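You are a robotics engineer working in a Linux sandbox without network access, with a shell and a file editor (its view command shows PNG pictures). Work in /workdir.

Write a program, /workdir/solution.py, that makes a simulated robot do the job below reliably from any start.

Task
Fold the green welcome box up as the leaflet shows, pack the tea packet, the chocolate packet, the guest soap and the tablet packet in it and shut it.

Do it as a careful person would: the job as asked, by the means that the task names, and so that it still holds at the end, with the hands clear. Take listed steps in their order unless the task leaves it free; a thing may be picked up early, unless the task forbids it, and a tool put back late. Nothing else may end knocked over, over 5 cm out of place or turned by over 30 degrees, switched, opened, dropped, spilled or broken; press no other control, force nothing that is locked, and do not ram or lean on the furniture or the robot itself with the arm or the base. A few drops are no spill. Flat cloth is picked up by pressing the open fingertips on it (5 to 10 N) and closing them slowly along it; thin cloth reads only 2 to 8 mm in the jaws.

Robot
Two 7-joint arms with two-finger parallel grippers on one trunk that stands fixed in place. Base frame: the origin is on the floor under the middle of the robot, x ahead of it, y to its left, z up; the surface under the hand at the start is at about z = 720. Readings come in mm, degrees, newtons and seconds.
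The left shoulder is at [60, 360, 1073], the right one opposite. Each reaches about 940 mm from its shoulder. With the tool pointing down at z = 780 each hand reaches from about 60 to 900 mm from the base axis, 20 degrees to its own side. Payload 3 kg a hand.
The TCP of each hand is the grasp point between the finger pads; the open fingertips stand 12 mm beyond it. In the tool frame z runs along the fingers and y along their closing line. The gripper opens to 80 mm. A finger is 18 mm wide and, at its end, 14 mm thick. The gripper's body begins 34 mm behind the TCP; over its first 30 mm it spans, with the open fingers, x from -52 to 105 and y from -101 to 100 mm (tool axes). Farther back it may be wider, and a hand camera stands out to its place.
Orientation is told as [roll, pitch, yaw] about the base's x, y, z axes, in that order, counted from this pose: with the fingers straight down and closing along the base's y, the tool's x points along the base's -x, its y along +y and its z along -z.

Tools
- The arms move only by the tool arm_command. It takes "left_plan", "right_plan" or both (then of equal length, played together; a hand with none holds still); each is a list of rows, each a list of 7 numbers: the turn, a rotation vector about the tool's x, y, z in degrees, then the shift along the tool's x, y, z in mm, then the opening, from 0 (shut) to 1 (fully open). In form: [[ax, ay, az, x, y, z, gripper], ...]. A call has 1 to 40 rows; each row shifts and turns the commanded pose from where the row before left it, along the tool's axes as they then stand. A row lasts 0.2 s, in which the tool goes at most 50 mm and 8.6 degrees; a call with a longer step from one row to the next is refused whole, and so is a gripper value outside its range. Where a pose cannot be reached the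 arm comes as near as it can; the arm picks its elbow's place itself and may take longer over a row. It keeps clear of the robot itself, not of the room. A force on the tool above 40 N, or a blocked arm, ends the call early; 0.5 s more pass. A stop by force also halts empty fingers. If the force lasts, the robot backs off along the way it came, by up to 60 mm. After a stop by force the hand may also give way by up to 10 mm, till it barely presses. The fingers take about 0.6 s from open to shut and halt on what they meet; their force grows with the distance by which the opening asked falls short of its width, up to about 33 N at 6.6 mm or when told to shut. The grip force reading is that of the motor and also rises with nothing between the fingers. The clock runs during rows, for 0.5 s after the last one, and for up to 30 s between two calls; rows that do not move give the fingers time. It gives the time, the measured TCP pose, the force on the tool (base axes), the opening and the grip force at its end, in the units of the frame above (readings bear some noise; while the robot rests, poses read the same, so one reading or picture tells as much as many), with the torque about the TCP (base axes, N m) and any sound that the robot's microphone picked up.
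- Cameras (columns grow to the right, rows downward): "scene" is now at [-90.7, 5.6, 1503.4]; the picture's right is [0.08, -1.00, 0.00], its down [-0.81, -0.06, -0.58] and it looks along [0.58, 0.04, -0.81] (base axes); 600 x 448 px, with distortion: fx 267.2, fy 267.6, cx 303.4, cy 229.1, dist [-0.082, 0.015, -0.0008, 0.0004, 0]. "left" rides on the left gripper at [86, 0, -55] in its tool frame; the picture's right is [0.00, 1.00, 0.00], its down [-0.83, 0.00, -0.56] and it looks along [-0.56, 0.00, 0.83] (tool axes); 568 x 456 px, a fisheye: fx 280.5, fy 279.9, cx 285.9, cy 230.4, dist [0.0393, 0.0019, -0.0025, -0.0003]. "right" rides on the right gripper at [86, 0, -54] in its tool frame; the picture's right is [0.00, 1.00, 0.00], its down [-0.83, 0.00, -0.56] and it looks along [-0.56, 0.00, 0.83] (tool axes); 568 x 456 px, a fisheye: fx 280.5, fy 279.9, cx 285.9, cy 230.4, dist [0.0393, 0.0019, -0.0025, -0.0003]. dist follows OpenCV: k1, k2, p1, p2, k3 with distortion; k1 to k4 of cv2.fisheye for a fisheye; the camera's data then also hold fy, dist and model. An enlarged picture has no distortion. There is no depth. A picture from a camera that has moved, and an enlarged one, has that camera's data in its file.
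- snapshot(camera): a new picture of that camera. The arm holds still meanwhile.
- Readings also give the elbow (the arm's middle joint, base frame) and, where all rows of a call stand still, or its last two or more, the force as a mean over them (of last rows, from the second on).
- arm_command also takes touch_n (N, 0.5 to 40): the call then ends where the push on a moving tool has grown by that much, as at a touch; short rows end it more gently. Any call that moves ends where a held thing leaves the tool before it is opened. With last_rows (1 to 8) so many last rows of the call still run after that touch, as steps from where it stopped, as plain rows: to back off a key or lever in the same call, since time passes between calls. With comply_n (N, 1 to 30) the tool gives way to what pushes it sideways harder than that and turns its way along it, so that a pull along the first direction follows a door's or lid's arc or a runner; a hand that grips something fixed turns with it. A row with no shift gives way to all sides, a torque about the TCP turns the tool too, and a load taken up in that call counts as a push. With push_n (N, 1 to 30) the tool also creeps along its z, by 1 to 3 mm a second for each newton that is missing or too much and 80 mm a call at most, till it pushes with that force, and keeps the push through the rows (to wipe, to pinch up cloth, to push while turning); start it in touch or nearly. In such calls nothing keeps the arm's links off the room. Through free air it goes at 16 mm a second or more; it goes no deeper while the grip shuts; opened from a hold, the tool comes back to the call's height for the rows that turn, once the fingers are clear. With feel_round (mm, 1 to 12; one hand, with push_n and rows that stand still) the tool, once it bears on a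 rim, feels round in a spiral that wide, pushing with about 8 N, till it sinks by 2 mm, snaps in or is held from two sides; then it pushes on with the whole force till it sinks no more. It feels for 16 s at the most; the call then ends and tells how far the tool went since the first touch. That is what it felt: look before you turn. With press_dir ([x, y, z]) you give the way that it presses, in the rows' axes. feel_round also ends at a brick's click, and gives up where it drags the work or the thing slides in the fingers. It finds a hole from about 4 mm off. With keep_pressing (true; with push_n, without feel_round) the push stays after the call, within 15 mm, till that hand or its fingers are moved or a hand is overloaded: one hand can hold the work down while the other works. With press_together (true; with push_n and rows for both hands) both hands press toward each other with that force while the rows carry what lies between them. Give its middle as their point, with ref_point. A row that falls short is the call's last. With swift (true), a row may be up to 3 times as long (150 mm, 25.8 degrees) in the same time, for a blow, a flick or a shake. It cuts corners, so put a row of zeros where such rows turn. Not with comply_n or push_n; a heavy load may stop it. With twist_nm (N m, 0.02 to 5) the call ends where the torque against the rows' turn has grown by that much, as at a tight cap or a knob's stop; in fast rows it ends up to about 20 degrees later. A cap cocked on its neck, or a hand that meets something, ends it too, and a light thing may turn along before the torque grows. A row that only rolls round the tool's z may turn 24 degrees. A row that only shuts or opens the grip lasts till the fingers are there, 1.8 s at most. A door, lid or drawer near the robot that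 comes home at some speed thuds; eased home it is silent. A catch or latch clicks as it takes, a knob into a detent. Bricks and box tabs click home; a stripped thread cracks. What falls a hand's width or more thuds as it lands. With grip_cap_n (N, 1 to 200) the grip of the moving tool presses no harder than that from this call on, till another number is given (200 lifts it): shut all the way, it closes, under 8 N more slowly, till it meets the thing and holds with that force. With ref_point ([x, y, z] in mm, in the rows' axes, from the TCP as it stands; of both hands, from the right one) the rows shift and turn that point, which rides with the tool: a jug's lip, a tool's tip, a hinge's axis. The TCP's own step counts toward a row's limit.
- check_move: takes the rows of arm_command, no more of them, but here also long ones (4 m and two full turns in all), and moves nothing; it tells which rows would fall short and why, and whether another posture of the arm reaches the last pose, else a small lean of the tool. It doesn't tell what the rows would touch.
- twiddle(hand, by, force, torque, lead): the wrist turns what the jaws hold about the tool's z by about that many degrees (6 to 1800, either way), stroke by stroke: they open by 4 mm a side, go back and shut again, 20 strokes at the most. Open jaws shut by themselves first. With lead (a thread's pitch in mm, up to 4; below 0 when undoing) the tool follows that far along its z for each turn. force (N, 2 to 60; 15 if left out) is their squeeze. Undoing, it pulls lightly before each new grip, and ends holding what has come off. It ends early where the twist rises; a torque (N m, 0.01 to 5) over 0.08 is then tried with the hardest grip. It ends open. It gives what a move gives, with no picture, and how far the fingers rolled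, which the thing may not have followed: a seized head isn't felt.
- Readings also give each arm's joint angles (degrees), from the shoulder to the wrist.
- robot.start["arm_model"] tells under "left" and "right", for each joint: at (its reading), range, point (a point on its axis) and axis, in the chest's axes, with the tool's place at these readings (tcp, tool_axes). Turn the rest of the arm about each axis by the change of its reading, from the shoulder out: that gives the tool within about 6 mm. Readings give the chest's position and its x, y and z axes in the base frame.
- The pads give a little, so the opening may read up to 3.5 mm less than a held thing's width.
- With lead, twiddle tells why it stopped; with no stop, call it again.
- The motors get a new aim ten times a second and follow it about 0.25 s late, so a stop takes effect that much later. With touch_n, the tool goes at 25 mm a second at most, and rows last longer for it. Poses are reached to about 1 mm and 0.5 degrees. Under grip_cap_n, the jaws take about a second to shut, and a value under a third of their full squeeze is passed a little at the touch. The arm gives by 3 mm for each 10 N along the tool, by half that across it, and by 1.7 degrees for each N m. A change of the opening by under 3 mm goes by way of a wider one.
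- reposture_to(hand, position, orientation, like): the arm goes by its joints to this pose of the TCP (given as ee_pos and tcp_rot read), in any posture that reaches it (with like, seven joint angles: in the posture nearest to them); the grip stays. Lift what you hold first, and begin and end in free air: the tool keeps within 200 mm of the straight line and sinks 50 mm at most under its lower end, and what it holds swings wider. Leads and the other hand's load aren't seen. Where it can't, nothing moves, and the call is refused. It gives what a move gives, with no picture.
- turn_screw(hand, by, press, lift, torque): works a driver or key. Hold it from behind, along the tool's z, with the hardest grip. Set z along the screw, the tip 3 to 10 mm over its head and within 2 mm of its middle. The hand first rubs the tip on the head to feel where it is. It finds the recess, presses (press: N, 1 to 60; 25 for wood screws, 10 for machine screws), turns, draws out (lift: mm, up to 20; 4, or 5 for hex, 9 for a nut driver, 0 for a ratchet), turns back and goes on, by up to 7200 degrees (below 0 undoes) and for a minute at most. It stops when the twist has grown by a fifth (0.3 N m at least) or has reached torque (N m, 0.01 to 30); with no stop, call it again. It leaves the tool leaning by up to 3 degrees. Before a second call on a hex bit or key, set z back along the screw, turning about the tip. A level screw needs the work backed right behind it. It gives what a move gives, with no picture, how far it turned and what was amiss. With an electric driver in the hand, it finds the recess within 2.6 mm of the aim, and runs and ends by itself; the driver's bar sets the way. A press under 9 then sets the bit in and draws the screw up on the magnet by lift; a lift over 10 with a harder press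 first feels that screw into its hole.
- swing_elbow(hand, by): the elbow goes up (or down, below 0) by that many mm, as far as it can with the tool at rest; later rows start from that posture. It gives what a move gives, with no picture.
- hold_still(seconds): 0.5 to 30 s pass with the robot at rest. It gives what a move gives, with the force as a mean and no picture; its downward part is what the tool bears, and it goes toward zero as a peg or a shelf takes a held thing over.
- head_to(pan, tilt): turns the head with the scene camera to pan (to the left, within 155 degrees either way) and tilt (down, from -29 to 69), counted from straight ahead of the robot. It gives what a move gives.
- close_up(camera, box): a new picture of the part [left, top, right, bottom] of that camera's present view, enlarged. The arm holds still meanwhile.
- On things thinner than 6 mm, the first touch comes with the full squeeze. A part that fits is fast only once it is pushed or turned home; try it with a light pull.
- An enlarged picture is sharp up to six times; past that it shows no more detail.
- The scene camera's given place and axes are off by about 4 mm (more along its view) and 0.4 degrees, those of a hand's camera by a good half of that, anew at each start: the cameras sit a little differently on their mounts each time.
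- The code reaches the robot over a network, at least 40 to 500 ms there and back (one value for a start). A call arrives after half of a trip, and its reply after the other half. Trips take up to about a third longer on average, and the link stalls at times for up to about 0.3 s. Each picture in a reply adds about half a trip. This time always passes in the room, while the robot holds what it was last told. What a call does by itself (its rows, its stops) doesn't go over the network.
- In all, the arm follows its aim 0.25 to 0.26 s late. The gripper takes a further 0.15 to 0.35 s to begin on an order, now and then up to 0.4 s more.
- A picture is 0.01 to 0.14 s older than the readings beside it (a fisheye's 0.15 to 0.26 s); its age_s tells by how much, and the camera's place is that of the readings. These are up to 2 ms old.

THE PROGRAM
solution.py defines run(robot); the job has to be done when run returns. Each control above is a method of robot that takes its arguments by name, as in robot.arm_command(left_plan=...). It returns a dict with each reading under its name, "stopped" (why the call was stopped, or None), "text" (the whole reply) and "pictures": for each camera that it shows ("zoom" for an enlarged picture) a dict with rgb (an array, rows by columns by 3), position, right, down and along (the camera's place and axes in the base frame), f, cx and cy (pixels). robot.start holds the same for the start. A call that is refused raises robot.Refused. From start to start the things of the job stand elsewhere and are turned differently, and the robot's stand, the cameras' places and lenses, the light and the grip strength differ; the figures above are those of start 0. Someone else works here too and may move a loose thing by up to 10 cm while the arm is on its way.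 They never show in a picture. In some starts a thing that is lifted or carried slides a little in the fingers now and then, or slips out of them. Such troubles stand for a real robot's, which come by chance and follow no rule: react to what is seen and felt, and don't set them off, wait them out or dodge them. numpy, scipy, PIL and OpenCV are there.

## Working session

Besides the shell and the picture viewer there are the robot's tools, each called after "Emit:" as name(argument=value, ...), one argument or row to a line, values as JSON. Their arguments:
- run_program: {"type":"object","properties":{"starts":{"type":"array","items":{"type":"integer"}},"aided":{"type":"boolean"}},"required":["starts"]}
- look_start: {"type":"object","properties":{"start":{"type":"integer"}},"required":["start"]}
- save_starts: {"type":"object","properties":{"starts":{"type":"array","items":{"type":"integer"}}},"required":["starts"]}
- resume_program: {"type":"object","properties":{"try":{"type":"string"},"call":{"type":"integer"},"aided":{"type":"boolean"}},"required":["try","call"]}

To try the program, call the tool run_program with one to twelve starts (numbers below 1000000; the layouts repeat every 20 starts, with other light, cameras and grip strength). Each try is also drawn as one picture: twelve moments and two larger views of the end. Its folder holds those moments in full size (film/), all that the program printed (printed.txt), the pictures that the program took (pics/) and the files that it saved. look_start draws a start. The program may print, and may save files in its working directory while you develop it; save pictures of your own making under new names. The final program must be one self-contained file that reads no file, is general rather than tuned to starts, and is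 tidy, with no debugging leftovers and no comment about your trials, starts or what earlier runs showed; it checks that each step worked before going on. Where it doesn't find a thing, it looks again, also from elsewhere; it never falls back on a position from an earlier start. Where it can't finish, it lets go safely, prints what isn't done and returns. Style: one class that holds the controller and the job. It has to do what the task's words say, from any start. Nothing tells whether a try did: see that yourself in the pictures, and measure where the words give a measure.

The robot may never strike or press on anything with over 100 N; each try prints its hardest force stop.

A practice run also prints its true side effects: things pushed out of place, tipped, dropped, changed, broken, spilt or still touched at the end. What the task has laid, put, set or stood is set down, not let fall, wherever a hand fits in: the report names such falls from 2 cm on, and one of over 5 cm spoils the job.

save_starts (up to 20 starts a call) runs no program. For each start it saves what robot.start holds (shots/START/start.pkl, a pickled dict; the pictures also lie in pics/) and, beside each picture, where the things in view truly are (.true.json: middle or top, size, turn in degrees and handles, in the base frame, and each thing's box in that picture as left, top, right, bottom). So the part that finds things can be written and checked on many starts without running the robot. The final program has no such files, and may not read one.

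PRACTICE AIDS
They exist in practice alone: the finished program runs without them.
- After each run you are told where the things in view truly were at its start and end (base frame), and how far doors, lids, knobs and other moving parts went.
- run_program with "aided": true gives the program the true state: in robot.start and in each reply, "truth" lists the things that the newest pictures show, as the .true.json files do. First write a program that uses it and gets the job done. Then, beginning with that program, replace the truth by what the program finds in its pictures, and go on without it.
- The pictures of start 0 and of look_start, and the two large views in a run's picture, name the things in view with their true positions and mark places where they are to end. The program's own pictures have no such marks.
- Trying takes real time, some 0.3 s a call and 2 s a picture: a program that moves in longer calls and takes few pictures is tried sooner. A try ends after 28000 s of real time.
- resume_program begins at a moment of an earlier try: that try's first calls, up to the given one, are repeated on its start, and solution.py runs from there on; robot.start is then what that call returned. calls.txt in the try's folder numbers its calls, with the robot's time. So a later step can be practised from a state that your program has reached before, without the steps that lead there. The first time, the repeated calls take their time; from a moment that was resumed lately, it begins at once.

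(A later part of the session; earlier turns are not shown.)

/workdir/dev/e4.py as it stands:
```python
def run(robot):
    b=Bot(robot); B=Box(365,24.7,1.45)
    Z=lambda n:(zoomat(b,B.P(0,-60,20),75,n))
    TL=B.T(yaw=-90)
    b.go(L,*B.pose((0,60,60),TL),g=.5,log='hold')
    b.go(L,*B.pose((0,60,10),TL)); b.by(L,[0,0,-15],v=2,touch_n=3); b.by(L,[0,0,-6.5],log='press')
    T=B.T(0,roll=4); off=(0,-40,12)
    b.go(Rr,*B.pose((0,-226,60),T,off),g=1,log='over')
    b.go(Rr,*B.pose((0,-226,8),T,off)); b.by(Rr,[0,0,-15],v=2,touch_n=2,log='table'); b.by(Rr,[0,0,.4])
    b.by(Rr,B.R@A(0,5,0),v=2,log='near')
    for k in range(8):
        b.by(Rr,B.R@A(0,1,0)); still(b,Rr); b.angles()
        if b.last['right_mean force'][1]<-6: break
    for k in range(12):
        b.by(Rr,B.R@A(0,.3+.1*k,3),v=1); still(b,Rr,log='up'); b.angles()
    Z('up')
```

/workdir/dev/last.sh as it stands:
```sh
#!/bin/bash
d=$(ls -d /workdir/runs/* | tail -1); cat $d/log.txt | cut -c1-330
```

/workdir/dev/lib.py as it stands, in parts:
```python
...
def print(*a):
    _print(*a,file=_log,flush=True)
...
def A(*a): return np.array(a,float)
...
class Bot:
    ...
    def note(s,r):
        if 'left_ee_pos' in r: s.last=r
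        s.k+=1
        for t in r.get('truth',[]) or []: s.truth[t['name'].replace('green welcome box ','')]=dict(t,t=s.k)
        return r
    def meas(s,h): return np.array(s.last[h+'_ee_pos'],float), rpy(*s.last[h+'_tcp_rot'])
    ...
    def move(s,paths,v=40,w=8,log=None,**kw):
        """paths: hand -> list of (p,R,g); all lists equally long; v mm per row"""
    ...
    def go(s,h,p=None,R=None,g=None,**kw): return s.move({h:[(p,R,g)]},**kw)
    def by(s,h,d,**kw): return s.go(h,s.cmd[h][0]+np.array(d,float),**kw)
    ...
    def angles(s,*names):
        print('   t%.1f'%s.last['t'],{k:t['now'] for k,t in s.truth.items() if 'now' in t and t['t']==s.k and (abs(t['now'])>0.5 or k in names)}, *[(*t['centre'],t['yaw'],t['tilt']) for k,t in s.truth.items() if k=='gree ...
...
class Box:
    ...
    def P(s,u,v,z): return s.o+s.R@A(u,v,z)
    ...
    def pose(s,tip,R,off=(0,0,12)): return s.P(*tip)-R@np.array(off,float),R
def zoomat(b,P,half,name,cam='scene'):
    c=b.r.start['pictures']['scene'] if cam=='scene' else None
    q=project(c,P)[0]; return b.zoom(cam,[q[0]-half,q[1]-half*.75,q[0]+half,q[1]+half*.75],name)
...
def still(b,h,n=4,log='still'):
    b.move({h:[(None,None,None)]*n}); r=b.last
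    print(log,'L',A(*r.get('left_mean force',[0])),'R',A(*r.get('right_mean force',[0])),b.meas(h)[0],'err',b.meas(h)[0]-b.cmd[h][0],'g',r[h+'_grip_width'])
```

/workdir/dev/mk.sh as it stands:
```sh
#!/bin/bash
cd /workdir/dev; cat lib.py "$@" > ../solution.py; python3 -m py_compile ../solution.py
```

```bash
cd /workdir; dev/last.sh
```

```text
t3.0 hold l [363.5  82.6 790.4] err[ 0.  -2.1 -1.6] 0.3d F[-0.2  0.6  0.1] g40.0 
t5.8  l [363.6  85.1 735.4] err[0. 0. 0.] 0.0d F[-0.6 -0.6  0.4] g40.0 stopped in row 6 (left hand): the force on the tool changed 
t6.6 press l [363.6  85.  735.2] err[ 0.  -0.1  6.3] 0.0d F[-3.7  4.4 19.7] g40.0 
t9.0 over r [ 369.1 -159.4  793.6] err[-0.6  2.8 -1.2] 0.2d F[-0.9 -0.1  0.8] g79.8 
t11.8 table r [ 369.4 -161.3  736.5] err[0. 0. 0.] 0.0d F[ 0.3  1.1 -0.1] g79.8 stopped in row 6 (right hand): the force on the tool changed
t13.9 near r [ 370.4 -156.6  737.2] err[ 1.1 -0.3  0.3] 0.1d F[-0.7  0.3 -0.3] g79.8 
still L [0.1 0.6 0.8] R [ 0.1 -0.4 -0.2] [ 370.5 -155.7  737.2] err [ 1.3 -0.4  0.3] g 79.8
   t16.2 {} (365.0, 26.0, 721.0, -89.0, 0)
still L [0.  0.3 0.7] R [ 0.   0.1 -0.1] [ 370.4 -154.7  737.1] err [ 1.2 -0.4  0.2] g 79.8
   t18.4 {} (365.0, 27.0, 721.0, -89.0, 0)
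still L [0.  0.2 0.6] R [-0.1 -0.  -0.3] [ 369.9 -153.9  736.7] err [ 0.7 -0.6 -0.2] g 79.8
   t20.7 {} (365.0, 28.0, 721.0, -89.0, 0)
still L [-0.1  0.1  0.5] R [-0.1  0.3  0.8] [ 369.6 -152.8  735.9] err [ 0.4 -0.5 -1. ] g 79.7
   t23.0 {} (365.0, 29.0, 721.0, -89.0, 0)
still L [-0.  -0.   0.9] R [-0.4  0.6  0.8] [ 369.6 -152.8  735.9] err [ 0.5 -1.5 -1. ] g 79.7
   t25.3 {} (365.0, 29.0, 721.0, -89.0, 0)
still L [-0.4  0.6  0.9] R [ 0.1 -0.4 -0. ] [ 369.4 -150.7  736.1] err [ 0.3 -0.4 -0.8] g 79.8
   t27.6 {} (365.0, 32.0, 721.0, -89.0, 0)
still L [-0.1  0.2  0.9] R [-0.1 -0.1 -0.3] [ 369.4 -149.8  736.1] err [ 0.3 -0.5 -0.8] g 79.8
   t29.9 {} (365.0, 32.0, 721.0, -89.0, 0)
still L [-0.1  0.4  0.6] R [-0.1 -0.6 -0. ] [ 369.3 -148.9  736.1] err [ 0.2 -0.6 -0.8] g 79.8
   t32.1 {} (365.0, 33.0, 721.0, -90.0, 0)
up L [0.2 0.3 0.8] R [-0.   0.1 -0. ] [ 369.5 -148.8  738.6] err [ 0.4 -0.8 -1.3] g 79.8
   t35.0 {} (365.0, 33.0, 721.0, -90.0, 0)
up L [-0.4  0.5  0.9] R [-0.2  0.2  0.2] [ 369.3 -147.8  742.1] err [ 0.2 -0.2 -0.8] g 79.8
   t37.9 {} (365.0, 33.0, 721.0, -90.0, 0)
up L [-0.2  0.1  0.8] R [-0.  -0.2 -0.1] [ 369.3 -147.7  744.8] err [ 0.3 -0.6 -1.1] g 79.8
   t40.7 {} (365.0, 33.0, 721.0, -90.0, 0)
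up L [-0.1  0.3  0.6] R [-0.2 -0.  -0.3] [ 368.7 -146.7  747.3] err [-0.3 -0.2 -1.6] g 79.8
   t43.6 {} (365.0, 33.0, 721.0, -90.0, 0)
up L [-0.2  0.2  0.8] R [ 0.2 -0.1  0.1] [ 369.4 -145.8  749.5] err [ 0.4  0.  -2.4] g 79.8
   t46.5 {} (365.0, 33.0, 721.0, -90.0, 0)
up L [-0.3 -0.   1. ] R [-0.  -0.2 -0.1] [ 369.1 -145.7  753.1] err [ 0.1 -0.7 -1.8] g 79.8
   t49.4 {} (365.0, 33.0, 721.0, -90.0, 0)
up L [0.1 0.5 0.6] R [-0.1  0.   0. ] [ 369.2 -144.5  756.1] err [ 0.2 -0.4 -1.8] g 79.8
   t52.2 {} (366.0, 33.0, 721.0, -90.0, 0)
up L [-0.6  0.3  0.8] R [ 0.1 -0.1 -0.2] [ 368.6 -143.3  759. ] err [-0.3 -0.2 -1.9] g 79.8
   t55.1 {} (366.0, 33.0, 721.0, -90.0, 0)
up L [-0.1 -0.1  0.6] R [ 0.  0. -0.] [ 368.5 -142.9  761.2] err [-0.4 -0.9 -2.7] g 79.8
   t58.0 {} (366.0, 33.0, 721.0, -90.0, 0)
up L [-0.1 -0.   0.8] R [ 0.1 -0.1 -0.1] [ 369.6 -141.7  765.1] err [ 0.7 -0.9 -1.8] g 79.8
   t60.9 {} (366.0, 33.0, 721.0, -90.0, 0)
up L [-0.1  0.1  0.9] R [-0.  -0.1  0. ] [ 369.  -139.5  767.7] err [ 0.2  0.  -2.2] g 79.8
   t63.8 {} (366.0, 33.0, 721.0, -90.0, 0)
up L [-0.3  0.1  0.5] R [ 0.  -0.   0.1] [ 368.5 -138.1  770.5] err [-0.3  0.  -2.4] g 79.8
   t66.6 {} (366.0, 33.0, 721.0, -90.0, 0)
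```

```bash
cd /workdir/dev; python3 - <<'E'
s=open('e4.py').read()
s=s.replace("b.by(L,[0,0,-6.5],log='press')","b.move({L:[(None,None,None)]*4},push_n=22,keep_pressing=True,log='press')")
s=s.replace("b.by(Rr,B.R@A(0,5,0),v=2,log='near')","b.by(Rr,B.R@A(0,3,0),v=2,log='near')").replace("range(12)","range(8)")
open('e4.py','w').write(s)
E
./mk.sh e4.py
```

```text
(no output)
```

Emit:
run_program(
  starts=[0],
  aided=true,
)

```text
start 0: the program ran to its end; ended at 49 s after 36 calls; force stops 0; side effects: wb box is still touched; picture: runs/009_start0/film.png
truly, at the start (base frame, mm): green welcome box middle [365.0, 25.0, 721.0], turned -89.0 degrees; tea packet middle [620.0, 201.0, 731.0], turned 140.0 degrees; green welcome box inside top [369.0, 25.0, 723.0], turned -89.0 degrees; chocolate packet middle [545.0, 311.0, 728.0], turned -176.0 degrees; guest soap middle [633.0, -224.0, 729.0], turned -53.0 degrees; tablet packet middle [533.0, -238.0, 729.0], turned 161.0 degrees; green welcome box right lid wing middle [539.0, -80.0, 721.0], turned to 0.0 degrees (shut 90.0, open 0.0); green welcome box right back ear middle [453.0, -93.0, 721.0], turned to 0.0 degrees (shut 90.0, open 0.0); welcome box leaflet middle [800.0, -64.0, 853.0], turned -91.0 degrees; green welcome box right inner wall middle [370.0, -169.0, 721.0], turned to 0.0 degrees (shut 90.0, open 0.0); green welcome box left back ear middle [447.0, 147.0, 721.0], turned to 0.0 degrees (shut 90.0, open 0.0); green welcome box right wall top middle [369.0, -136.0, 721.0], turned to 0.0 degrees (shut 90.0, open 0.0); green welcome box left lid wing middle [533.0, 138.0, 721.0], turned to 0.0 degrees (shut 90.0, open 0.0); green welcome box left inner wall middle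 [360.0, 218.0, 721.0], turned to 0.0 degrees (shut 90.0, open 0.0); green welcome box left wall top middle [361.0, 185.0, 721.0], turned to 0.0 degrees (shut 90.0, open 0.0); green welcome box right outer wall middle [368.0, -103.0, 721.0], turned to -0.0 degrees (shut 90.0, open 0.0)
truly, at the end (base frame, mm): green welcome box middle [366.0, 24.0, 721.0], turned -89.0 degrees; tea packet middle [620.0, 201.0, 731.0], turned 140.0 degrees; green welcome box inside top [370.0, 24.0, 723.0], turned -89.0 degrees; chocolate packet middle [545.0, 311.0, 728.0], turned -176.0 degrees; guest soap middle [633.0, -224.0, 729.0], turned -53.0 degrees; tablet packet middle [533.0, -238.0, 729.0], turned 161.0 degrees; green welcome box right wall top middle [369.0, -137.0, 722.0], turned to 0.7 degrees (shut 90.0, open 0.0); green welcome box right inner wall middle [370.0, -169.0, 722.0], turned to 0.7 degrees (shut 90.0, open 0.0); green welcome box right outer wall middle [369.0, -104.0, 721.0], turned to -0.0 degrees (shut 90.0, open 0.0); green welcome box left outer wall middle [362.0, 152.0, 722.0], turned to 0.0 degrees (shut 90.0, open 0.0); green welcome box left wall top middle [362.0, 185.0, 722.0], turned to -0.0 degrees (shut 90.0, open 0.0); green welcome box left back ear middle [447.0, 146.0, 722.0], turned to 0.0 degrees (shut 90.0, open 0.0); green welcome box left front ear middle [278.0, 142.0, 722.0], turned to 0.0 degrees (shut 90.0, open 0.0); green welcome box back wall middle [452.0, 26.0, 721.0], turned to 0.0 degrees (shut 90.0, open 0.0); green welcome box front wall middle [280.0, 22.0, 722.0], turned to 0.0 degrees (shut 90.0, open 0.0); green welcome box right back ear middle [453.0, -93.0, 722.0], turned to -0.0 degrees (shut 90.0, open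 0.0)
truly, parts that move: green welcome box right lid wing turns from 90 (shut) to 0 (open) degrees: 0 at the start, 0 to 0 on the way, 0 at the end; green welcome box right back ear turns from 90 (shut) to 0 (open) degrees: 0 at the start, 0 to 0 on the way, -0 at the end; green welcome box right inner wall turns from 90 (shut) to 0 (open) degrees: 0 at the start, 0 to 2.6 on the way, 0.7 at the end; green welcome box left back ear turns from 90 (shut) to 0 (open) degrees: 0 at the start, 0 to 0 on the way, 0 at the end; green welcome box right wall top turns from 90 (shut) to 0 (open) degrees: 0 at the start, 0 to 2.6 on the way, 0.7 at the end; green welcome box left lid wing turns from 90 (shut) to 0 (open) degrees: 0 at the start, 0 to 0 on the way, 0 at the end; green welcome box left inner wall turns from 90 (shut) to 0 (open) degrees: 0 at the start, 0 to 0 on the way, -0 at the end; green welcome box left wall top turns from 90 (shut) to 0 (open) degrees: 0 at the start, 0 to 0 on the way, -0 at the end
```

```bash
cd /workdir; dev/last.sh
```

```text
t3.0 hold l [363.5  82.6 790.4] err[ 0.  -2.1 -1.6] 0.3d F[-0.2  0.6  0.1] g40.0 
t5.8  l [363.6  85.1 735.4] err[0. 0. 0.] 0.0d F[-0.6 -0.6  0.4] g40.0 stopped in row 6 (left hand): the force on the tool changed 
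t7.2 press l [363.6  85.  735.2] err[0. 0. 0.] 0.0d F[-3.9  4.5 20.3] g40.0 
t9.6 over r [ 369.  -162.8  795.5] err[-0.7 -0.6  0.7] 0.3d F[0.1 0.1 0.8] g79.8 
t12.3 table r [ 369.6 -161.3  736. ] err[0. 0. 0.] 0.0d F[-0.3  0.1  0.1] g79.8 stopped in row 5 (right hand): the force on the tool changed
t14.2 near r [ 369.6 -158.1  737.2] err[0.1 0.2 0.8] 0.0d F[1.1 0.  0.5] g79.8 
still L [-4.3  4.6 22.7] R [ 0.  -0.1  0.1] [ 370.  -157.5  737.2] err [ 0.5 -0.2  0.8] g 79.8
   t16.5 {} (365.0, 24.0, 721.0, -89.0, 0)
still L [-4.1  4.5 22.9] R [ 0.3 -2.4  0. ] [ 369.6 -157.4  735.8] err [ 0.1 -1.1 -0.6] g 79.8
   t18.8 {} (365.0, 24.0, 721.0, -89.0, 0)
still L [-3.9  4.5 22.6] R [ 1.  -5.6  0.2] [ 369.5 -157.3  735.8] err [ 0.1 -2.  -0.6] g 79.8
   t21.0 {} (365.0, 24.0, 721.0, -89.0, 0)
still L [-4.   4.7 22.5] R [ 1.1 -5.5 -0. ] [ 369.5 -157.3  735.8] err [ 0.1 -3.  -0.6] g 79.8
   t23.3 {} (365.0, 24.0, 721.0, -89.0, 0)
still L [-3.9  4.4 22.8] R [ 1.5 -7.5  0.6] [ 369.5 -157.2  735.7] err [ 0.1 -3.9 -0.7] g 79.8
   t25.6 {} (365.0, 24.0, 721.0, -89.0, 0)
up L [-3.8  5.  22.8] R [  1.6 -10.   -0. ] [ 369.4 -157.   738. ] err [ 0.  -4.  -1.4] g 79.8
   t28.5 {'right outer wall': 0.9} (365.0, 24.0, 721.0, -89.0, 0)
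up L [-3.4  5.1 22.6] R [-0.1 -7.8  0.2] [ 369.5 -156.6  741.6] err [ 0.1 -4.  -0.8] g 79.8
   t31.3 {'right inner wall': 1.3, 'right wall top': 1.5, 'right outer wall': 1.3} (365.0, 24.0, 721.0, -89.0, 0)
up L [-3.3  5.2 22.8] R [-0.4 -9.9  0.6] [ 369.8 -156.4  743.6] err [ 0.4 -4.3 -1.8] g 79.8
   t34.2 {'right inner wall': 2.6, 'right wall top': 2.6, 'right outer wall': 1.2} (365.0, 24.0, 721.0, -89.0, 0)
up L [-3.4  4.7 22.5] R [ 0.2 -0.   0. ] [ 369.3 -152.3  747.1] err [-0.1 -0.8 -1.3] g 79.8
   t37.1 {'right inner wall': 0.7, 'right wall top': 0.7} (365.0, 24.0, 721.0, -89.0, 0)
up L [-3.4  4.8 22.8] R [-0.2  0.2  0.2] [ 368.4 -152.2  750.3] err [-0.9 -1.4 -1.1] g 79.8
   t39.9 {'right inner wall': 0.7, 'right wall top': 0.7} (365.0, 24.0, 721.0, -89.0, 0)
up L [-2.8  4.5 22.6] R [-0.1 -0.2 -0.1] [ 368.9 -151.2  752.3] err [-0.4 -1.2 -2.1] g 79.8
   t42.8 {'right inner wall': 0.7, 'right wall top': 0.7} (365.0, 24.0, 721.0, -89.0, 0)
up L [-3.   4.4 22.4] R [-0.2 -0.  -0.3] [ 369.7 -149.4  756. ] err [ 0.4 -0.3 -1.4] g 79.8
   t45.7 {'right inner wall': 0.7, 'right wall top': 0.7} (366.0, 24.0, 721.0, -89.0, 0)
up L [-2.8  4.3 22.5] R [ 0.2 -0.1  0.1] [ 369.8 -149.4  759.2] err [ 0.5 -1.3 -1.2] g 79.8
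   t48.7 {'right inner wall': 0.7, 'right wall top': 0.7} (366.0, 24.0, 721.0, -89.0, 0)
```

```bash
cd /workdir/dev; cat > e5.py <<'E'
def run(robot):
    b=Bot(robot); B=Box(365,24.7,1.45)
    Z=lambda n:(zoomat(b,B.P(0,0,20),75,n))
    TL=B.T(yaw=-90,roll=-20)
    b.go(L,*B.pose((20,75,60),TL),g=.3,log='hold')
    b.go(L,*B.pose((20,75,12),TL)); b.by(L,[0,0,-15],v=2,touch_n=3); b.move({L:[(None,None,None)]*4},push_n=20,keep_pressing=True,log='press',press_dir=list(TL.T@A(0,0,-1)))
    T=B.T(90,pitch=-3); off=(0,40,12); v=-55
    b.go(Rr,*B.pose((-120,v,60),T,off),g=1,log='over')
    b.go(Rr,*B.pose((-120,v,8),T,off)); b.by(Rr,[0,0,-15],v=2,touch_n=2,log='table')
    b.by(Rr,B.R@A(4,0,0),v=2,log='near')
    for k in range(8):
        b.by(Rr,B.R@A(1,0,0)); still(b,Rr,3)
        if b.last['right_mean force'][0]<-2.5: break
    p0=b.cmd[Rr][0].copy()
    for a in (5,10,15,20,30):
        t=np.radians(a); b.go(Rr,p0+B.R@A(58*(1-np.cos(t))+.03*a,0,58*np.sin(t)-.15*a),v=2); still(b,Rr,3,log=f'up{a}'); b.angles()
    Z('up')
    for a in (45,60,90,110,130):
        arc=[B.pose((-55.5-42*np.cos(t)-3*np.sin(t),v,3+42*np.sin(t)-3*np.cos(t)),T,off)+(None,) for t in np.radians(np.linspace(20,a,(a-20)//10+1))]
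        b.move({Rr:arc},v=8); still(b,Rr,8,f'to{a}'); b.angles(); still(b,Rr,12); b.angles();Z(f'{a}')
        b.move({Rr:arc[::-1]},v=8); b.angles(); b.note(robot.hold_still(seconds=5)); b.angles()
    b.note(robot.hold_still(seconds=30)); b.angles()
E
./mk.sh e5.py
```

```text
(no output)
```

Emit:
run_program(
  starts=[0],
  aided=true,
)

```text
start 0: the program ran to its end; ended at 142 s after 54 calls; force stops 0; side effects: wb box is still touched; picture: runs/010_start0/film.png
truly, at the start (base frame, mm): green welcome box middle [365.0, 25.0, 721.0], turned -89.0 degrees; tea packet middle [620.0, 201.0, 731.0], turned 140.0 degrees; green welcome box inside top [369.0, 25.0, 723.0], turned -89.0 degrees; chocolate packet middle [545.0, 311.0, 728.0], turned -176.0 degrees; guest soap middle [633.0, -224.0, 729.0], turned -53.0 degrees; tablet packet middle [533.0, -238.0, 729.0], turned 161.0 degrees; green welcome box right lid wing middle [539.0, -80.0, 721.0], turned to 0.0 degrees (shut 90.0, open 0.0); green welcome box right back ear middle [453.0, -93.0, 721.0], turned to 0.0 degrees (shut 90.0, open 0.0); welcome box leaflet middle [800.0, -64.0, 853.0], turned -91.0 degrees; green welcome box right inner wall middle [370.0, -169.0, 721.0], turned to 0.0 degrees (shut 90.0, open 0.0); green welcome box left back ear middle [447.0, 147.0, 721.0], turned to 0.0 degrees (shut 90.0, open 0.0); green welcome box right wall top middle [369.0, -136.0, 721.0], turned to 0.0 degrees (shut 90.0, open 0.0); green welcome box left lid wing middle [533.0, 138.0, 721.0], turned to 0.0 degrees (shut 90.0, open 0.0); green welcome box left inner wall middle [360.0, 218.0, 721.0], turned to 0.0 degrees (shut 90.0, open 0.0); green welcome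 box left wall top middle [361.0, 185.0, 721.0], turned to 0.0 degrees (shut 90.0, open 0.0); green welcome box right outer wall middle [368.0, -103.0, 721.0], turned to -0.0 degrees (shut 90.0, open 0.0)
truly, at the end (base frame, mm): green welcome box middle [365.0, 25.0, 721.0], turned -88.0 degrees; tea packet middle [620.0, 201.0, 731.0], turned 140.0 degrees; green welcome box inside top [369.0, 25.0, 723.0], turned -88.0 degrees; chocolate packet middle [545.0, 311.0, 728.0], turned -176.0 degrees; guest soap middle [633.0, -224.0, 729.0], turned -53.0 degrees; tablet packet middle [533.0, -238.0, 729.0], turned 161.0 degrees; green welcome box left outer wall middle [362.0, 153.0, 722.0], turned to 0.1 degrees (shut 90.0, open 0.0); green welcome box front wall middle [280.0, 23.0, 722.0], turned to 1.2 degrees (shut 90.0, open 0.0); green welcome box right front ear middle [284.0, -97.0, 722.0], turned to -0.0 degrees (shut 90.0, open 0.0); green welcome box left back ear middle [447.0, 147.0, 722.0], turned to 0.0 degrees (shut 90.0, open 0.0); green welcome box left wall top middle [361.0, 186.0, 722.0], turned to -0.0 degrees (shut 90.0, open 0.0); green welcome box right outer wall middle [369.0, -103.0, 722.0], turned to -0.0 degrees (shut 90.0, open 0.0); green welcome box back wall middle [452.0, 27.0, 721.0], turned to 0.0 degrees (shut 90.0, open 0.0); green welcome box left front ear middle [277.0, 142.0, 722.0], turned to 0.0 degrees (shut 90.0, open 0.0); green welcome box left inner wall middle [360.0, 218.0, 722.0], turned to -0.0 degrees (shut 90.0, open 0.0); green welcome box right wall top middle [370.0, -136.0, 722.0], turned to -0.0 degrees (shut 90.0, open 0.0)
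truly, parts that move: green welcome box right lid wing turns from 90 (shut) to 0 (open) degrees: 0 at the start, 0 to 0 on the way, 0 at the end; green welcome box right back ear turns from 90 (shut) to 0 (open) degrees: 0 at the start, 0 to 0 on the way, -0 at the end; green welcome box right inner wall turns from 90 (shut) to 0 (open) degrees: 0 at the start, 0 to 0 on the way, 0 at the end; green welcome box left back ear turns from 90 (shut) to 0 (open) degrees: 0 at the start, 0 to 0 on the way, 0 at the end; green welcome box right wall top turns from 90 (shut) to 0 (open) degrees: 0 at the start, 0 to 0 on the way, -0 at the end; green welcome box left lid wing turns from 90 (shut) to 0 (open) degrees: 0 at the start, 0 to 0 on the way, 0 at the end; green welcome box left inner wall turns from 90 (shut) to 0 (open) degrees: 0 at the start, 0 to 0 on the way, -0 at the end; green welcome box left wall top turns from 90 (shut) to 0 (open) degrees: 0 at the start, 0 to 0 on the way, -0 at the end
```

```bash
cd /workdir; dev/last.sh
```

```text
t3.0 hold l [383.5 101.8 789.8] err[ 0.5 -2.5 -1.5] 0.1d F[0.1 0.7 0.3] g24.0 
t5.7  l [384.  103.4 737.6] err[0. 0. 0.] 0.0d F[ 0.   0.  -0.4] g24.0 stopped in row 5 (left hand): the force on the tool changed 
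t7.1 press l [383.6 103.7 737.2] err[0. 0. 0.] 0.0d F[-3.2  0.8 20.7] g24.2 
t10.3 over r [285.4 -31.7 794.5] err[-0.3  0.6  0.4] 0.2d F[-0.3 -0.6  0. ] g79.8 
t13.3 table r [285.5 -31.9 735.4] err[0. 0. 0.] 0.0d F[-0.5 -1.3  1.7] g79.7 stopped in row 6 (right hand): the force on the tool changed
t14.3 near r [289.3 -31.  735.2] err[-0.2  0.8 -0.2] 0.1d F[-0.2 -0.7  0.9] g79.8 
still L [-2.6  0.3 18.8] R [-0.1 -0.1  0. ] [290.1 -30.8 735.3] err [-0.4  1.  -0.1] g 79.8
still L [-2.3  0.3 18.4] R [-2.7 -0.3  0.2] [290.7 -31.  735.5] err [-0.8  0.7  0.1] g 79.8
up5 L [-2.4  0.3 18.4] R [ 0.1 -0.1  0. ] [291.9 -32.1 739.9] err [ 0.  -0.4  0.2] g 79.8
   t21.0 {'front wall': 1.3} (365.0, 25.0, 721.0, -88.0, 0)
up10 L [-2.1  0.1 18.5] R [0.1 0.1 0. ] [291.3 -32.2 743.6] err [-1.4 -0.5 -0.4] g 79.8
   t23.5 {'front wall': 1.3} (365.0, 25.0, 721.0, -88.0, 0)
up15 L [-0.3 -2.  20.5] R [0.2 0.1 0.1] [293.3 -32.7 747.5] err [-0.6 -1.  -0.7] g 79.8
   t25.9 {'front wall': 1.3} (365.0, 25.0, 721.0, -88.0, 0)
up20 L [-0.1 -1.9 20.7] R [ 0.  -0.2  0.1] [295.  -32.3 751.6] err [-0.6 -0.7 -0.6] g 79.8
   t28.4 {'front wall': 1.3} (365.0, 25.0, 721.0, -88.0, 0)
up30 L [-0.1 -2.1 20.6] R [ 0.1 -0.   0. ] [299.7 -31.8 759.5] err [-0.5 -0.3 -0.4] g 79.8
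   t31.3 {'front wall': 1.3} (365.0, 25.0, 721.0, -88.0, 0)
to45 L [-0.3 -1.9 20.7] R [0.2 0.  0.1] [318.2 -31.5 764.9] err [-0.2 -0.   0.2] g 79.8
   t35.7 {'front wall': 1.3} (365.0, 25.0, 721.0, -88.0, 0)
still L [-0.2 -1.8 20.7] R [-0.   0.1 -0. ] [318.2 -31.5 764.9] err [-0.2 -0.   0.2] g 79.8
   t38.8 {'front wall': 1.3} (365.0, 25.0, 721.0, -88.0, 0)
   t40.9 {'front wall': 1.3} (365.0, 25.0, 721.0, -88.0, 0)
   t46.6 {'front wall': 1.3} (365.0, 25.0, 721.0, -88.0, 0)
to60 L [ 0.  -1.7 20.7] R [-0.1 -0.1 -0.1] [326.7 -32.2 771.4] err [ 0.1 -0.9 -0.6] g 79.8
   t50.4 {'front wall': 1.3} (365.0, 25.0, 721.0, -88.0, 0)
still L [-0.2 -1.5 20.6] R [-0.   0.1 -0. ] [326.7 -32.2 771.4] err [ 0.1 -0.9 -0.6] g 79.8
   t53.6 {'front wall': 1.3} (365.0, 25.0, 721.0, -88.0, 0)
   t55.6 {'front wall': 1.3} (365.0, 25.0, 721.0, -88.0, 0)
   t61.2 {'front wall': 1.3} (365.0, 25.0, 721.0, -88.0, 0)
to90 L [-0.3 -1.5 20.7] R [ 0.2 -0.  -0.1] [347.  -31.2 779.2] err [-0.2 -0.4  0.1] g 79.8
   t65.7 {'front wall': 1.3} (365.0, 25.0, 721.0, -88.0, 0)
still L [-0.3 -1.5 20.6] R [ 0.1 -0.1 -0.1] [347.  -31.2 779.2] err [-0.2 -0.4  0.1] g 79.8
   t68.8 {'front wall': 1.3} (365.0, 25.0, 721.0, -88.0, 0)
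   t71.3 {'front wall': 1.3} (365.0, 25.0, 721.0, -88.0, 0)
   t76.9 {'front wall': 1.3} (365.0, 25.0, 721.0, -88.0, 0)
to110 L [-0.1 -1.5 20.6] R [-0.  -0.   0.1] [361.1 -31.1 778.4] err [-0.7 -0.7  0.8] g 79.8
   t81.8 {'front wall': 1.3} (365.0, 25.0, 721.0, -88.0, 0)
still L [-0.4 -1.6 20.8] R [-0.1  0.1  0.2] [361.1 -31.1 778.4] err [-0.7 -0.7  0.8] g 79.8
   t84.9 {'front wall': 1.3} (365.0, 25.0, 721.0, -88.0, 0)
   t87.9 {'front wall': 1.2} (365.0, 25.0, 721.0, -88.0, 0)
   t93.5 {'front wall': 1.2} (365.0, 25.0, 721.0, -88.0, 0)
to130 L [-0.6  0.2 21.1] R [-0.  -0.1  0.1] [375.2 -30.1 771.6] err [ 0.3 -0.   0.4] g 79.8
   t99.0 {'front wall': 1.2} (365.0, 25.0, 721.0, -88.0, 0)
still L [-0.8  0.3 21. ] R [ 0.   0.1 -0.1] [375.2 -30.1 771.6] err [ 0.3 -0.   0.4] g 79.8
   t102.0 {'front wall': 1.2} (365.0, 25.0, 721.0, -88.0, 0)
   t105.4 {'front wall': 1.2} (365.0, 25.0, 721.0, -88.0, 0)
   t111.0 {'front wall': 1.2} (365.0, 25.0, 721.0, -88.0, 0)
   t141.7 {'front wall': 1.2} (365.0, 25.0, 721.0, -88.0, 0)
```

```bash
cd /workdir/dev; cat > e6.py <<'E'
import time
def run(robot):
    t0=time.time()
    b=Bot(robot); B=Box(365,24.7,1.45)
    Z=lambda n:(zoomat(b,B.P(0,0,20),75,n))
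    TL=B.T(yaw=-90,roll=-20)
    b.go(L,*B.pose((20,75,60),TL),g=.6)
    b.go(L,*B.pose((20,75,12),TL)); b.by(L,[0,0,-15],v=2,touch_n=3); b.move({L:[(None,None,None)]*4},push_n=28,keep_pressing=True,log='press',press_dir=list(TL.T@A(0,0,-1)))
    v=-55; ang=lambda:b.truth['front wall']['now']
    for name,T,off,g,N in [('in',B.T(90,pitch=-3),(0,40,12),1,7),('out',B.T(90),(0,-14,12),0,7),('x',B.T(0),(-9,0,12),0,7),('in',B.T(90,pitch=-3),(0,40,12),1,11)]:
        print('---',name,N)
        b.go(Rr,*B.pose((-120,v,50),T,off),g=g)
        b.go(Rr,*B.pose((-120,v,6),T,off)); b.by(Rr,[0,0,-15],v=2,touch_n=2)
        b.by(Rr,B.R@A(5,0,0.2),v=2)
        pd=list(T.T@B.R@A(1,0,0))
        b.move({Rr:[(None,None,None)]*8},push_n=N,press_dir=pd,log='push')
        for k in range(10):
            b.move({Rr:[(b.cmd[Rr][0]+A(0,0,1.5+.2*k),None,None)]+[(None,None,None)]*3},v=1,push_n=N,press_dir=pd)
            print(b.meas(Rr)[0],A(*b.last['right_mean force']),ang(),'edge z %.1f'%(58*np.sin(np.radians(ang()))))
            if b.last['right_mean force'][0]>-1: break
        b.angles()
        if ang()>12: break
        b.by(Rr,[-10,0,20])
    else: return
    print('real',time.time()-t0,b.last['t'])
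    for a in (45,60,90,110,130):
        arc=[B.pose((-55.5-42*np.cos(t)-3*np.sin(t),v,3+42*np.sin(t)-3*np.cos(t)),T,off)+(None,) for t in np.radians(np.linspace(20,a,(a-20)//10+1))]
        b.move({Rr:arc},v=8); still(b,Rr,8,f'to{a}'); b.angles(); still(b,Rr,12); b.angles()
        b.move({Rr:arc[::-1]},v=8); b.angles(); b.note(robot.hold_still(seconds=5)); b.angles()
    b.note(robot.hold_still(seconds=30)); b.angles();Z('end')
    print('real',time.time()-t0,b.last['t'])
E
./mk.sh e6.py
```

```text
(no output)
```

Emit:
run_program(
  starts=[0],
  aided=true,
)

```text
start 0: the program ran to its end; ended at 158 s after 55 calls; force stops 0; side effects: wb box is still touched; wb box front is still touched; wb box back is still touched; picture: runs/011_start0/film.png
truly, at the start (base frame, mm): green welcome box middle [365.0, 25.0, 721.0], turned -89.0 degrees; tea packet middle [620.0, 201.0, 731.0], turned 140.0 degrees; green welcome box inside top [369.0, 25.0, 723.0], turned -89.0 degrees; chocolate packet middle [545.0, 311.0, 728.0], turned -176.0 degrees; guest soap middle [633.0, -224.0, 729.0], turned -53.0 degrees; tablet packet middle [533.0, -238.0, 729.0], turned 161.0 degrees; green welcome box right lid wing middle [539.0, -80.0, 721.0], turned to 0.0 degrees (shut 90.0, open 0.0); green welcome box right back ear middle [453.0, -93.0, 721.0], turned to 0.0 degrees (shut 90.0, open 0.0); welcome box leaflet middle [800.0, -64.0, 853.0], turned -91.0 degrees; green welcome box right inner wall middle [370.0, -169.0, 721.0], turned to 0.0 degrees (shut 90.0, open 0.0); green welcome box left back ear middle [447.0, 147.0, 721.0], turned to 0.0 degrees (shut 90.0, open 0.0); green welcome box right wall top middle [369.0, -136.0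, 721.0], turned to 0.0 degrees (shut 90.0, open 0.0); green welcome box left lid wing middle [533.0, 138.0, 721.0], turned to 0.0 degrees (shut 90.0, open 0.0); green welcome box left inner wall middle [360.0, 218.0, 721.0], turned to 0.0 degrees (shut 90.0, open 0.0); green welcome box left wall top middle [361.0, 185.0, 721.0], turned to 0.0 degrees (shut 90.0, open 0.0); green welcome box right outer wall middle [368.0, -103.0, 721.0], turned to -0.0 degrees (shut 90.0, open 0.0)
truly, at the end (base frame, mm): green welcome box middle [375.0, 26.0, 721.0], turned -84.0 degrees; tea packet middle [620.0, 201.0, 731.0], turned 140.0 degrees; green welcome box inside top [379.0, 26.0, 723.0], turned -84.0 degrees; chocolate packet middle [545.0, 311.0, 728.0], turned -176.0 degrees; guest soap middle [633.0, -224.0, 729.0], turned -53.0 degrees; tablet packet middle [533.0, -238.0, 729.0], turned 161.0 degrees; green welcome box left outer wall middle [361.0, 153.0, 722.0], turned to 0.6 degrees (shut 90.0, open 0.0); green welcome box front wall middle [290.0, 17.0, 728.0], turned to 13.6 degrees (shut 90.0, open 0.0); green welcome box left back ear middle [446.0, 154.0, 722.0], turned to 0.9 degrees (shut 90.0, open 0.0); green welcome box right front ear middle [304.0, -102.0, 728.0], turned to -0.0 degrees (shut 90.0, open 0.0); green welcome box left wall top middle [357.0, 186.0, 722.0], turned to -0.0 degrees (shut 90.0, open 0.0); green welcome box back wall middle [460.0, 35.0, 721.0], turned to 0.0 degrees (shut 90.0, open 0.0); green welcome box left front ear middle [278.0, 136.0, 728.0], turned to 0.0 degrees (shut 90.0, open 0.0); green welcome box left inner wall middle [354.0, 218.0, 722.0], turned to -0.0 degrees (shut 90.0, open 0.0); green welcome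 box right outer wall middle [389.0, -101.0, 722.0], turned to 0.0 degrees (shut 90.0, open 0.0); green welcome box left lid wing middle [533.0, 152.0, 722.0], turned to 0.7 degrees (shut 90.0, open 0.0)
truly, parts that move: green welcome box right lid wing turns from 90 (shut) to 0 (open) degrees: 0 at the start, 0 to 0 on the way, 0 at the end; green welcome box right back ear turns from 90 (shut) to 0 (open) degrees: 0 at the start, 0 to 0 on the way, 0 at the end; green welcome box right inner wall turns from 90 (shut) to 0 (open) degrees: 0 at the start, 0 to 0 on the way, 0 at the end; green welcome box left back ear turns from 90 (shut) to 0 (open) degrees: 0 at the start, 0 to 1 on the way, 0.9 at the end; green welcome box right wall top turns from 90 (shut) to 0 (open) degrees: 0 at the start, 0 to 0 on the way, -0 at the end; green welcome box left lid wing turns from 90 (shut) to 0 (open) degrees: 0 at the start, 0 to 0.8 on the way, 0.7 at the end; green welcome box left inner wall turns from 90 (shut) to 0 (open) degrees: 0 at the start, 0 to 0 on the way, -0 at the end; green welcome box left wall top turns from 90 (shut) to 0 (open) degrees: 0 at the start, 0 to 0 on the way, -0 at the end
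```

```bash
cd /workdir; dev/last.sh
```

```text
t5.8  l [383.5 103.9 737.7] err[0. 0. 0.] 0.0d F[-0.7 -0.7  0.3] g48.0 stopped in row 5 (left hand): the force on the tool changed 
t7.2 press l [383.5 103.9 737.3] err[0. 0. 0.] 0.0d F[-3.8  0.8 27.3] g48.0 
--- in 7
t13.1  r [286.  -32.  734.8] err[0. 0. 0.] 0.0d F[ 0.  -0.2  0.1] g79.7 stopped in row 5 (right hand): the force on the tool changed
t16.5 push r [292.5 -32.  734.9] err[0. 0. 0.] 0.0d F[-6.  -0.9  2. ] g79.8 
[293.1 -32.4 736.2] [-5.9 -2.  -0.1] 1.3 edge z 1.3
[293.6 -32.3 737.8] [-6.2 -2.  -0.4] 2.6 edge z 2.6
[302.2 -30.9 740.7] [ 0.  -0.1  0.1] 1.2 edge z 1.2
   t21.4 {'front wall': 1.2} (367.0, 24.0, 721.0, -88.0, 0)
--- out 7
t26.9  r [231.9 -32.  732.2] err[0. 0. 0.] 0.0d F[ 0.2 -0.3 -0.6] g0.0 stopped in row 5 (right hand): the force on the tool changed
t30.4 push r [241.7 -33.1 732.3] err[0. 0. 0.] 0.0d F[-5.6 -0.4  0.7] g0.0 
[242.4 -33.5 733. ] [-6.6 -1.9 -0.4] 1.3 edge z 1.3
[242.7 -33.7 734.6] [-6.5 -1.7 -0.8] 2.7 edge z 2.7
[243.  -33.9 736. ] [-6.5 -2.  -0.7] 4.3 edge z 4.3
[244.3 -34.  738.2] [-6.3 -2.1 -1.5] 6.3 edge z 6.4
[244.7 -33.8 740.7] [-6.2 -2.3 -1.4] 8.7 edge z 8.8
[245.1 -34.1 742.9] [-6.  -1.9 -2.1] 10.8 edge z 10.9
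[246.1 -34.5 745.1] [-6.7 -2.2 -2.6] 12.6 edge z 12.7
[246.5 -34.2 747.9] [-6.3 -2.9 -2.8] 14.6 edge z 14.6
[247.3 -34.1 751.4] [-5.9 -1.4 -3. ] 17.6 edge z 17.5
[249.2 -34.3 754.9] [-5.5 -1.4 -2.8] 22.2 edge z 21.9
   t48.7 {'left back ear': 1.0, 'left lid wing': 0.8, 'left outer wall': 1.1, 'front wall': 22.2} (370.0, 24.0, 722.0, -87.0, 0)
real 166.29665303230286 48.7
to45 L [ 7.9  3.  27.4] R [-12.5  -8.5   2.8] [262.3 -35.3 763.1] err [-2.8 -2.5  0.5] g 0.0
   t52.8 {'left back ear': 1.0, 'left lid wing': 0.8, 'left outer wall': 0.7, 'front wall': 30.8} (376.0, 26.0, 721.0, -84.0, 0)
still L [ 8.4  3.2 27.6] R [-11.3  -8.7   2.7] [262.6 -35.3 763.2] err [-2.5 -2.5  0.6] g 0.0
   t55.8 {'left back ear': 1.0, 'left lid wing': 0.8, 'left outer wall': 0.7, 'front wall': 30.8} (376.0, 26.0, 721.0, -84.0, 0)
   t57.5 {'left back ear': 1.0, 'left lid wing': 0.8, 'left outer wall': 0.7, 'front wall': 14.2} (376.0, 27.0, 721.0, -84.0, 0)
   t63.1 {'left back ear': 1.0, 'left lid wing': 0.8, 'left outer wall': 0.7, 'front wall': 14.2} (376.0, 27.0, 721.0, -84.0, 0)
to60 L [ 8.6  3.9 27.4] R [-13.   -7.4   7.3] [270.7 -33.7 772.4] err [-2.6 -1.1  2.5] g 0.0
   t67.0 {'left back ear': 1.0, 'left lid wing': 0.8, 'left outer wall': 0.7, 'front wall': 42.5} (377.0, 27.0, 721.0, -84.0, 0)
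still L [ 8.1  3.9 27.7] R [-7.3 -4.7  4.3] [275.4 -31.3 771.6] err [2.1 1.3 1.7] g 0.0
   t70.8 {'left back ear': 1.0, 'left lid wing': 0.8, 'left outer wall': 0.7, 'front wall': 19.6} (377.0, 27.0, 721.0, -84.0, 0)
   t72.5 {'left back ear': 1.0, 'left lid wing': 0.8, 'left outer wall': 0.7, 'front wall': 12.7} (376.0, 27.0, 721.0, -84.0, 0)
   t78.1 {'left back ear': 1.0, 'left lid wing': 0.8, 'left outer wall': 0.7, 'front wall': 13.0} (376.0, 27.0, 721.0, -84.0, 0)
to90 L [ 6.3  3.4 28.4] R [-0.1  0.1  0. ] [295.6 -31.5 778.7] err [1.7 0.6 1.7] g 0.0
   t82.6 {'left back ear': 1.0, 'left outer wall': 0.7, 'front wall': 16.0} (376.0, 27.0, 721.0, -84.0, 0)
still L [ 5.8  3.4 28.4] R [0.1 0.1 0.1] [295.6 -31.5 778.7] err [1.7 0.6 1.7] g 0.0
   t85.6 {'left back ear': 1.0, 'left outer wall': 0.7, 'front wall': 16.0} (376.0, 27.0, 721.0, -84.0, 0)
   t87.9 {'left back ear': 1.0, 'left lid wing': 0.8, 'left outer wall': 0.7, 'front wall': 12.6} (376.0, 27.0, 721.0, -84.0, 0)
   t93.5 {'left back ear': 1.0, 'left lid wing': 0.8, 'left outer wall': 0.7, 'front wall': 12.9} (375.0, 26.0, 721.0, -84.0, 0)
to110 L [ 4.8  2.9 28.7] R [ 0.  0. -0.] [310.  -31.3 777.1] err [1.5 0.4 1.6] g 0.0
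   t98.5 {'left back ear': 1.0, 'left outer wall': 0.7, 'front wall': 16.0} (375.0, 26.0, 721.0, -84.0, 0)
still L [ 4.6  2.8 28.5] R [-0.1  0.   0.1] [310.  -31.3 777.1] err [1.5 0.4 1.6] g 0.0
   t101.6 {'left back ear': 1.0, 'left outer wall': 0.6, 'front wall': 16.1} (375.0, 26.0, 721.0, -84.0, 0)
   t104.2 {'left back ear': 1.0, 'left lid wing': 0.8, 'left outer wall': 0.6, 'front wall': 12.7} (375.0, 26.0, 721.0, -84.0, 0)
   t109.8 {'left back ear': 1.0, 'left lid wing': 0.8, 'left outer wall': 0.6, 'front wall': 12.7} (375.0, 26.0, 721.0, -84.0, 0)
to130 L [ 3.7  2.3 29. ] R [0.2 0.  0.1] [324.  -30.8 770. ] err [2.4 0.6 0.9] g 0.0
   t115.1 {'left back ear': 1.0, 'left outer wall': 0.6, 'front wall': 16.1} (375.0, 26.0, 721.0, -84.0, 0)
still L [ 3.6  2.2 28.8] R [ 0.1  0.1 -0.1] [324.  -30.8 770. ] err [2.4 0.6 0.9] g 0.0
   t118.2 {'left back ear': 1.0, 'left outer wall': 0.6, 'front wall': 16.1} (375.0, 26.0, 721.0, -84.0, 0)
   t121.2 {'left back ear': 1.0, 'left lid wing': 0.8, 'left outer wall': 0.6, 'front wall': 13.5} (375.0, 26.0, 721.0, -84.0, 0)
   t126.8 {'left back ear': 1.0, 'left lid wing': 0.8, 'left outer wall': 0.6, 'front wall': 13.5} (375.0, 26.0, 721.0, -84.0, 0)
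   t157.4 {'left back ear': 0.9, 'left lid wing': 0.7, 'left outer wall': 0.6, 'front wall': 13.6} (375.0, 26.0, 721.0, -84.0, 0)
real 419.823322057724 157.4
```

```bash
cd /workdir/dev; cat > geo.py <<'E'
import json,glob,numpy as np,collections
from scipy.optimize import least_squares
D=[]
for s in range(20):
    th={}
    for f in glob.glob(f'../shots/{s}/pics/*.true.json'):
        for t in json.load(open(f))['things']: th[t['name'].replace('green welcome box ','')]=t
    D.append(th)
keys=sorted({(n,k) for th in D for n,t in th.items() if 'axis' in t for k in ('pivot','centre')})
def res(x):
    P=x[:60].reshape(20,3); Q=x[60:].reshape(-1,2); r=[]
    for s,th in enumerate(D):
        c=th['green welcome box']; r+= [P[s,0]-c['centre'][0],P[s,1]-c['centre'][1],(P[s,2]-c['yaw']-90)]
        a=np.radians(P[s,2]); R=np.array([[np.cos(a),-np.sin(a)],[np.sin(a),np.cos(a)]])
        for i,(n,k) in enumerate(keys):
            if n in th: r+=list(P[s,:2]+R@Q[i]-th[n][k][:2])
    return np.array(r)
x0=np.r_[np.array([[*th['green welcome box']['centre'][:2],th['green welcome box']['yaw']+90] for th in D]).ravel(),np.zeros(len(keys)*2)]
o=least_squares(res,x0); print(np.std(o.fun))
for i,(n,k) in enumerate(keys):
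    if k=='pivot': print(n,sum(n in th for th in D),'pivot',o.x[60+2*i:62+2*i].round(1),'centre',o.x[58+2*i:60+2*i].round(1))
np.save('poses.npy',o.x[:60].reshape(20,3)); print(o.x[:3])
E
python3 geo.py; for g in egl osmesa; do MUJOCO_GL=$g python3 -c "
import mujoco
m=mujoco.MjModel.from_xml_string('<mujoco><worldbody><geom size=\"1\"/></worldbody></mujoco>');d=mujoco.MjData(m);r=mujoco.Renderer(m);r.update_scene(d);print(r.render().shape)" 2>&1 | tail -1; done; which gcc cc g++ clang; python3 -c "import numba" 2>&1 | tail -1
```

```text
0.2648566425974067
back wall 8 pivot [56.5  0.1] centre [86.3  0.1]
front wall 3 pivot [-56.6  -0.1] centre [-85.7  -0.4]
left back ear 19 pivot [86.7 95. ] centre [ 84.6 120. ]
left front ear 8 pivot [-87.   94.6] centre [-84.8 119.9]
left inner wall 14 pivot [-1.000e-01  1.642e+02] centre [-1.000e-01  1.931e+02]
left lid wing 18 pivot [168.7  87.1] centre [171.2 108.8]
left outer wall 14 pivot [-0.2 98.4] centre [-1.00e-01  1.28e+02]
left wall top 15 pivot [ -0.2 157.4] centre [-1.000e-01  1.609e+02]
lid 14 pivot [1.155e+02 1.000e-01] centre [1.704e+02 1.000e-01]
right back ear 15 pivot [ 86.8 -94.8] centre [  84.9 -119.8]
right front ear 8 pivot [-86.6 -95. ] centre [ -84.4 -120.2]
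right inner wall 10 pivot [ 1.000e-01 -1.641e+02] centre [   0.2 -193.3]
right lid wing 14 pivot [168.8 -86.8] centre [ 171.4 -108.5]
right outer wall 10 pivot [  0.  -98.3] centre [ 1.000e-01 -1.279e+02]
right wall top 10 pivot [ 1.000e-01 -1.574e+02] centre [   0.  -160.8]
tuck flap 13 pivot [2.25e+02 1.00e-01] centre [251.2   0.3]
[365.04011745  24.62270401   1.41679422]
AttributeError: 'NoneType' object has no attribute 'eglQueryString'
AttributeError: 'NoneType' object has no attribute 'glGetError'
ModuleNotFoundError: No module named 'numba'which: no gcc in (/usr/local/sbin:/usr/local/bin:/usr/sbin:/usr/bin:/sbin:/bin)
which: no cc in (/usr/local/sbin:/usr/local/bin:/usr/sbin:/usr/bin:/sbin:/bin)
which: no g++ in (/usr/local/sbin:/usr/local/bin:/usr/sbin:/usr/bin:/sbin:/bin)
which: no clang in (/usr/local/sbin:/usr/local/bin:/usr/sbin:/usr/bin:/sbin:/bin)
```

```bash
cd /workdir/dev; cat > e7.py <<'E'
import time
S=(None,None,None)
sin=lambda a:np.sin(np.radians(a)); cos=lambda a:np.cos(np.radians(a))
def run(robot):
    t0=time.time()
    b=Bot(robot); B=Box(365.04,24.62,1.42)
    Z=lambda n:(zoomat(b,B.P(0,0,20),75,n))
    TL=B.T(yaw=-90,roll=-20); T=B.T(90); off=(0,-14,12); v=55
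    b.move({L:[B.pose((0,195,60),TL)+(.95,),B.pose((0,195,12),TL)+(.95,)],Rr:[B.pose((-121,-60,90),T,off)+(0,),B.pose((-121,v,8),T,off)+(0,)]},log='go')
    b.by(L,[0,0,-15],v=4,touch_n=3); b.move({L:[S]*3},push_n=28,keep_pressing=True,log='press',press_dir=list(TL.T@A(0,0,-1)))
    b.by(Rr,[0,0,-15],v=4,touch_n=2)
    pd=list(T.T@B.R@A(1,0,0))
    b.move({Rr:[S]*6},push_n=6,press_dir=pd,log='push')
    p0=b.cmd[Rr][0].copy()
    b.move({Rr:[(p0+B.R@A(58.5*(1-cos(a)),0,58.5*sin(a)),None,None) for a in np.arange(2,33,2)]},push_n=6,press_dir=pd,log='lift'); b.angles()
    b.move({Rr:[(b.cmd[Rr][0]+B.R@A(-10,0,-12),None,None),B.pose((-120,v,3),T,off)+(None,)]},v=15); b.angles()
    def pt(a):
        if a<=90: return B.pose((-56.5-58.5*cos(a)-1.5*sin(a),v,1.5+58.5*sin(a)-10),T,off)+(None,)
        return B.pose((-56.5-48.5*cos(a)-1.5*sin(a),v,1.5+48.5*sin(a)-1.5*cos(a)),T,off)+(None,)
    a0=15
    for a,wait in ((60,0),(90,0),(90,10),(107,0)):
        b.move({Rr:[pt(t) for t in np.arange(a0,a+.1,(a-a0)/np.ceil((a-a0)/8))]},v=10); still(b,Rr,6,f'to{a}'); b.angles()
        if wait: b.note(robot.hold_still(seconds=wait)); still(b,Rr,6); b.angles()
        a0=a-40
        b.move({Rr:[pt(t) for t in np.arange(a,a0-1,-10)]},v=10); b.angles()
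    b.note(robot.hold_still(seconds=3)); b.angles()
    # right front ear
    b.move({Rr:[B.pose((-100,v,70),T,off)+(None,),B.pose((-85,-135,70),T)+(None,),B.pose((-85,-135,30),T)+(None,)]})
    def ear(a): 
        c=A(-56.5,-95)+36*A(sin(a),-cos(a))+(1.5+14*abs(cos(a))+9*abs(sin(a)))*A(-cos(a),-sin(a))
        return B.pose((*c,30),T)+(None,)
    a0=0
    for a in (60,90,110,130):
        b.move({Rr:[ear(t) for t in np.arange(a0,a+1,10)]},v=12); still(b,Rr,6,f'ear{a}'); b.angles(); a0=a-40
        b.move({Rr:[ear(t) for t in np.arange(a,a0-1,-10)]},v=12); b.angles()
    b.by(Rr,[0,-100,100]); Z('end')
    print('real',time.time()-t0,b.last['t'])
E
./mk.sh e7.py
```

```text
(no output)
```

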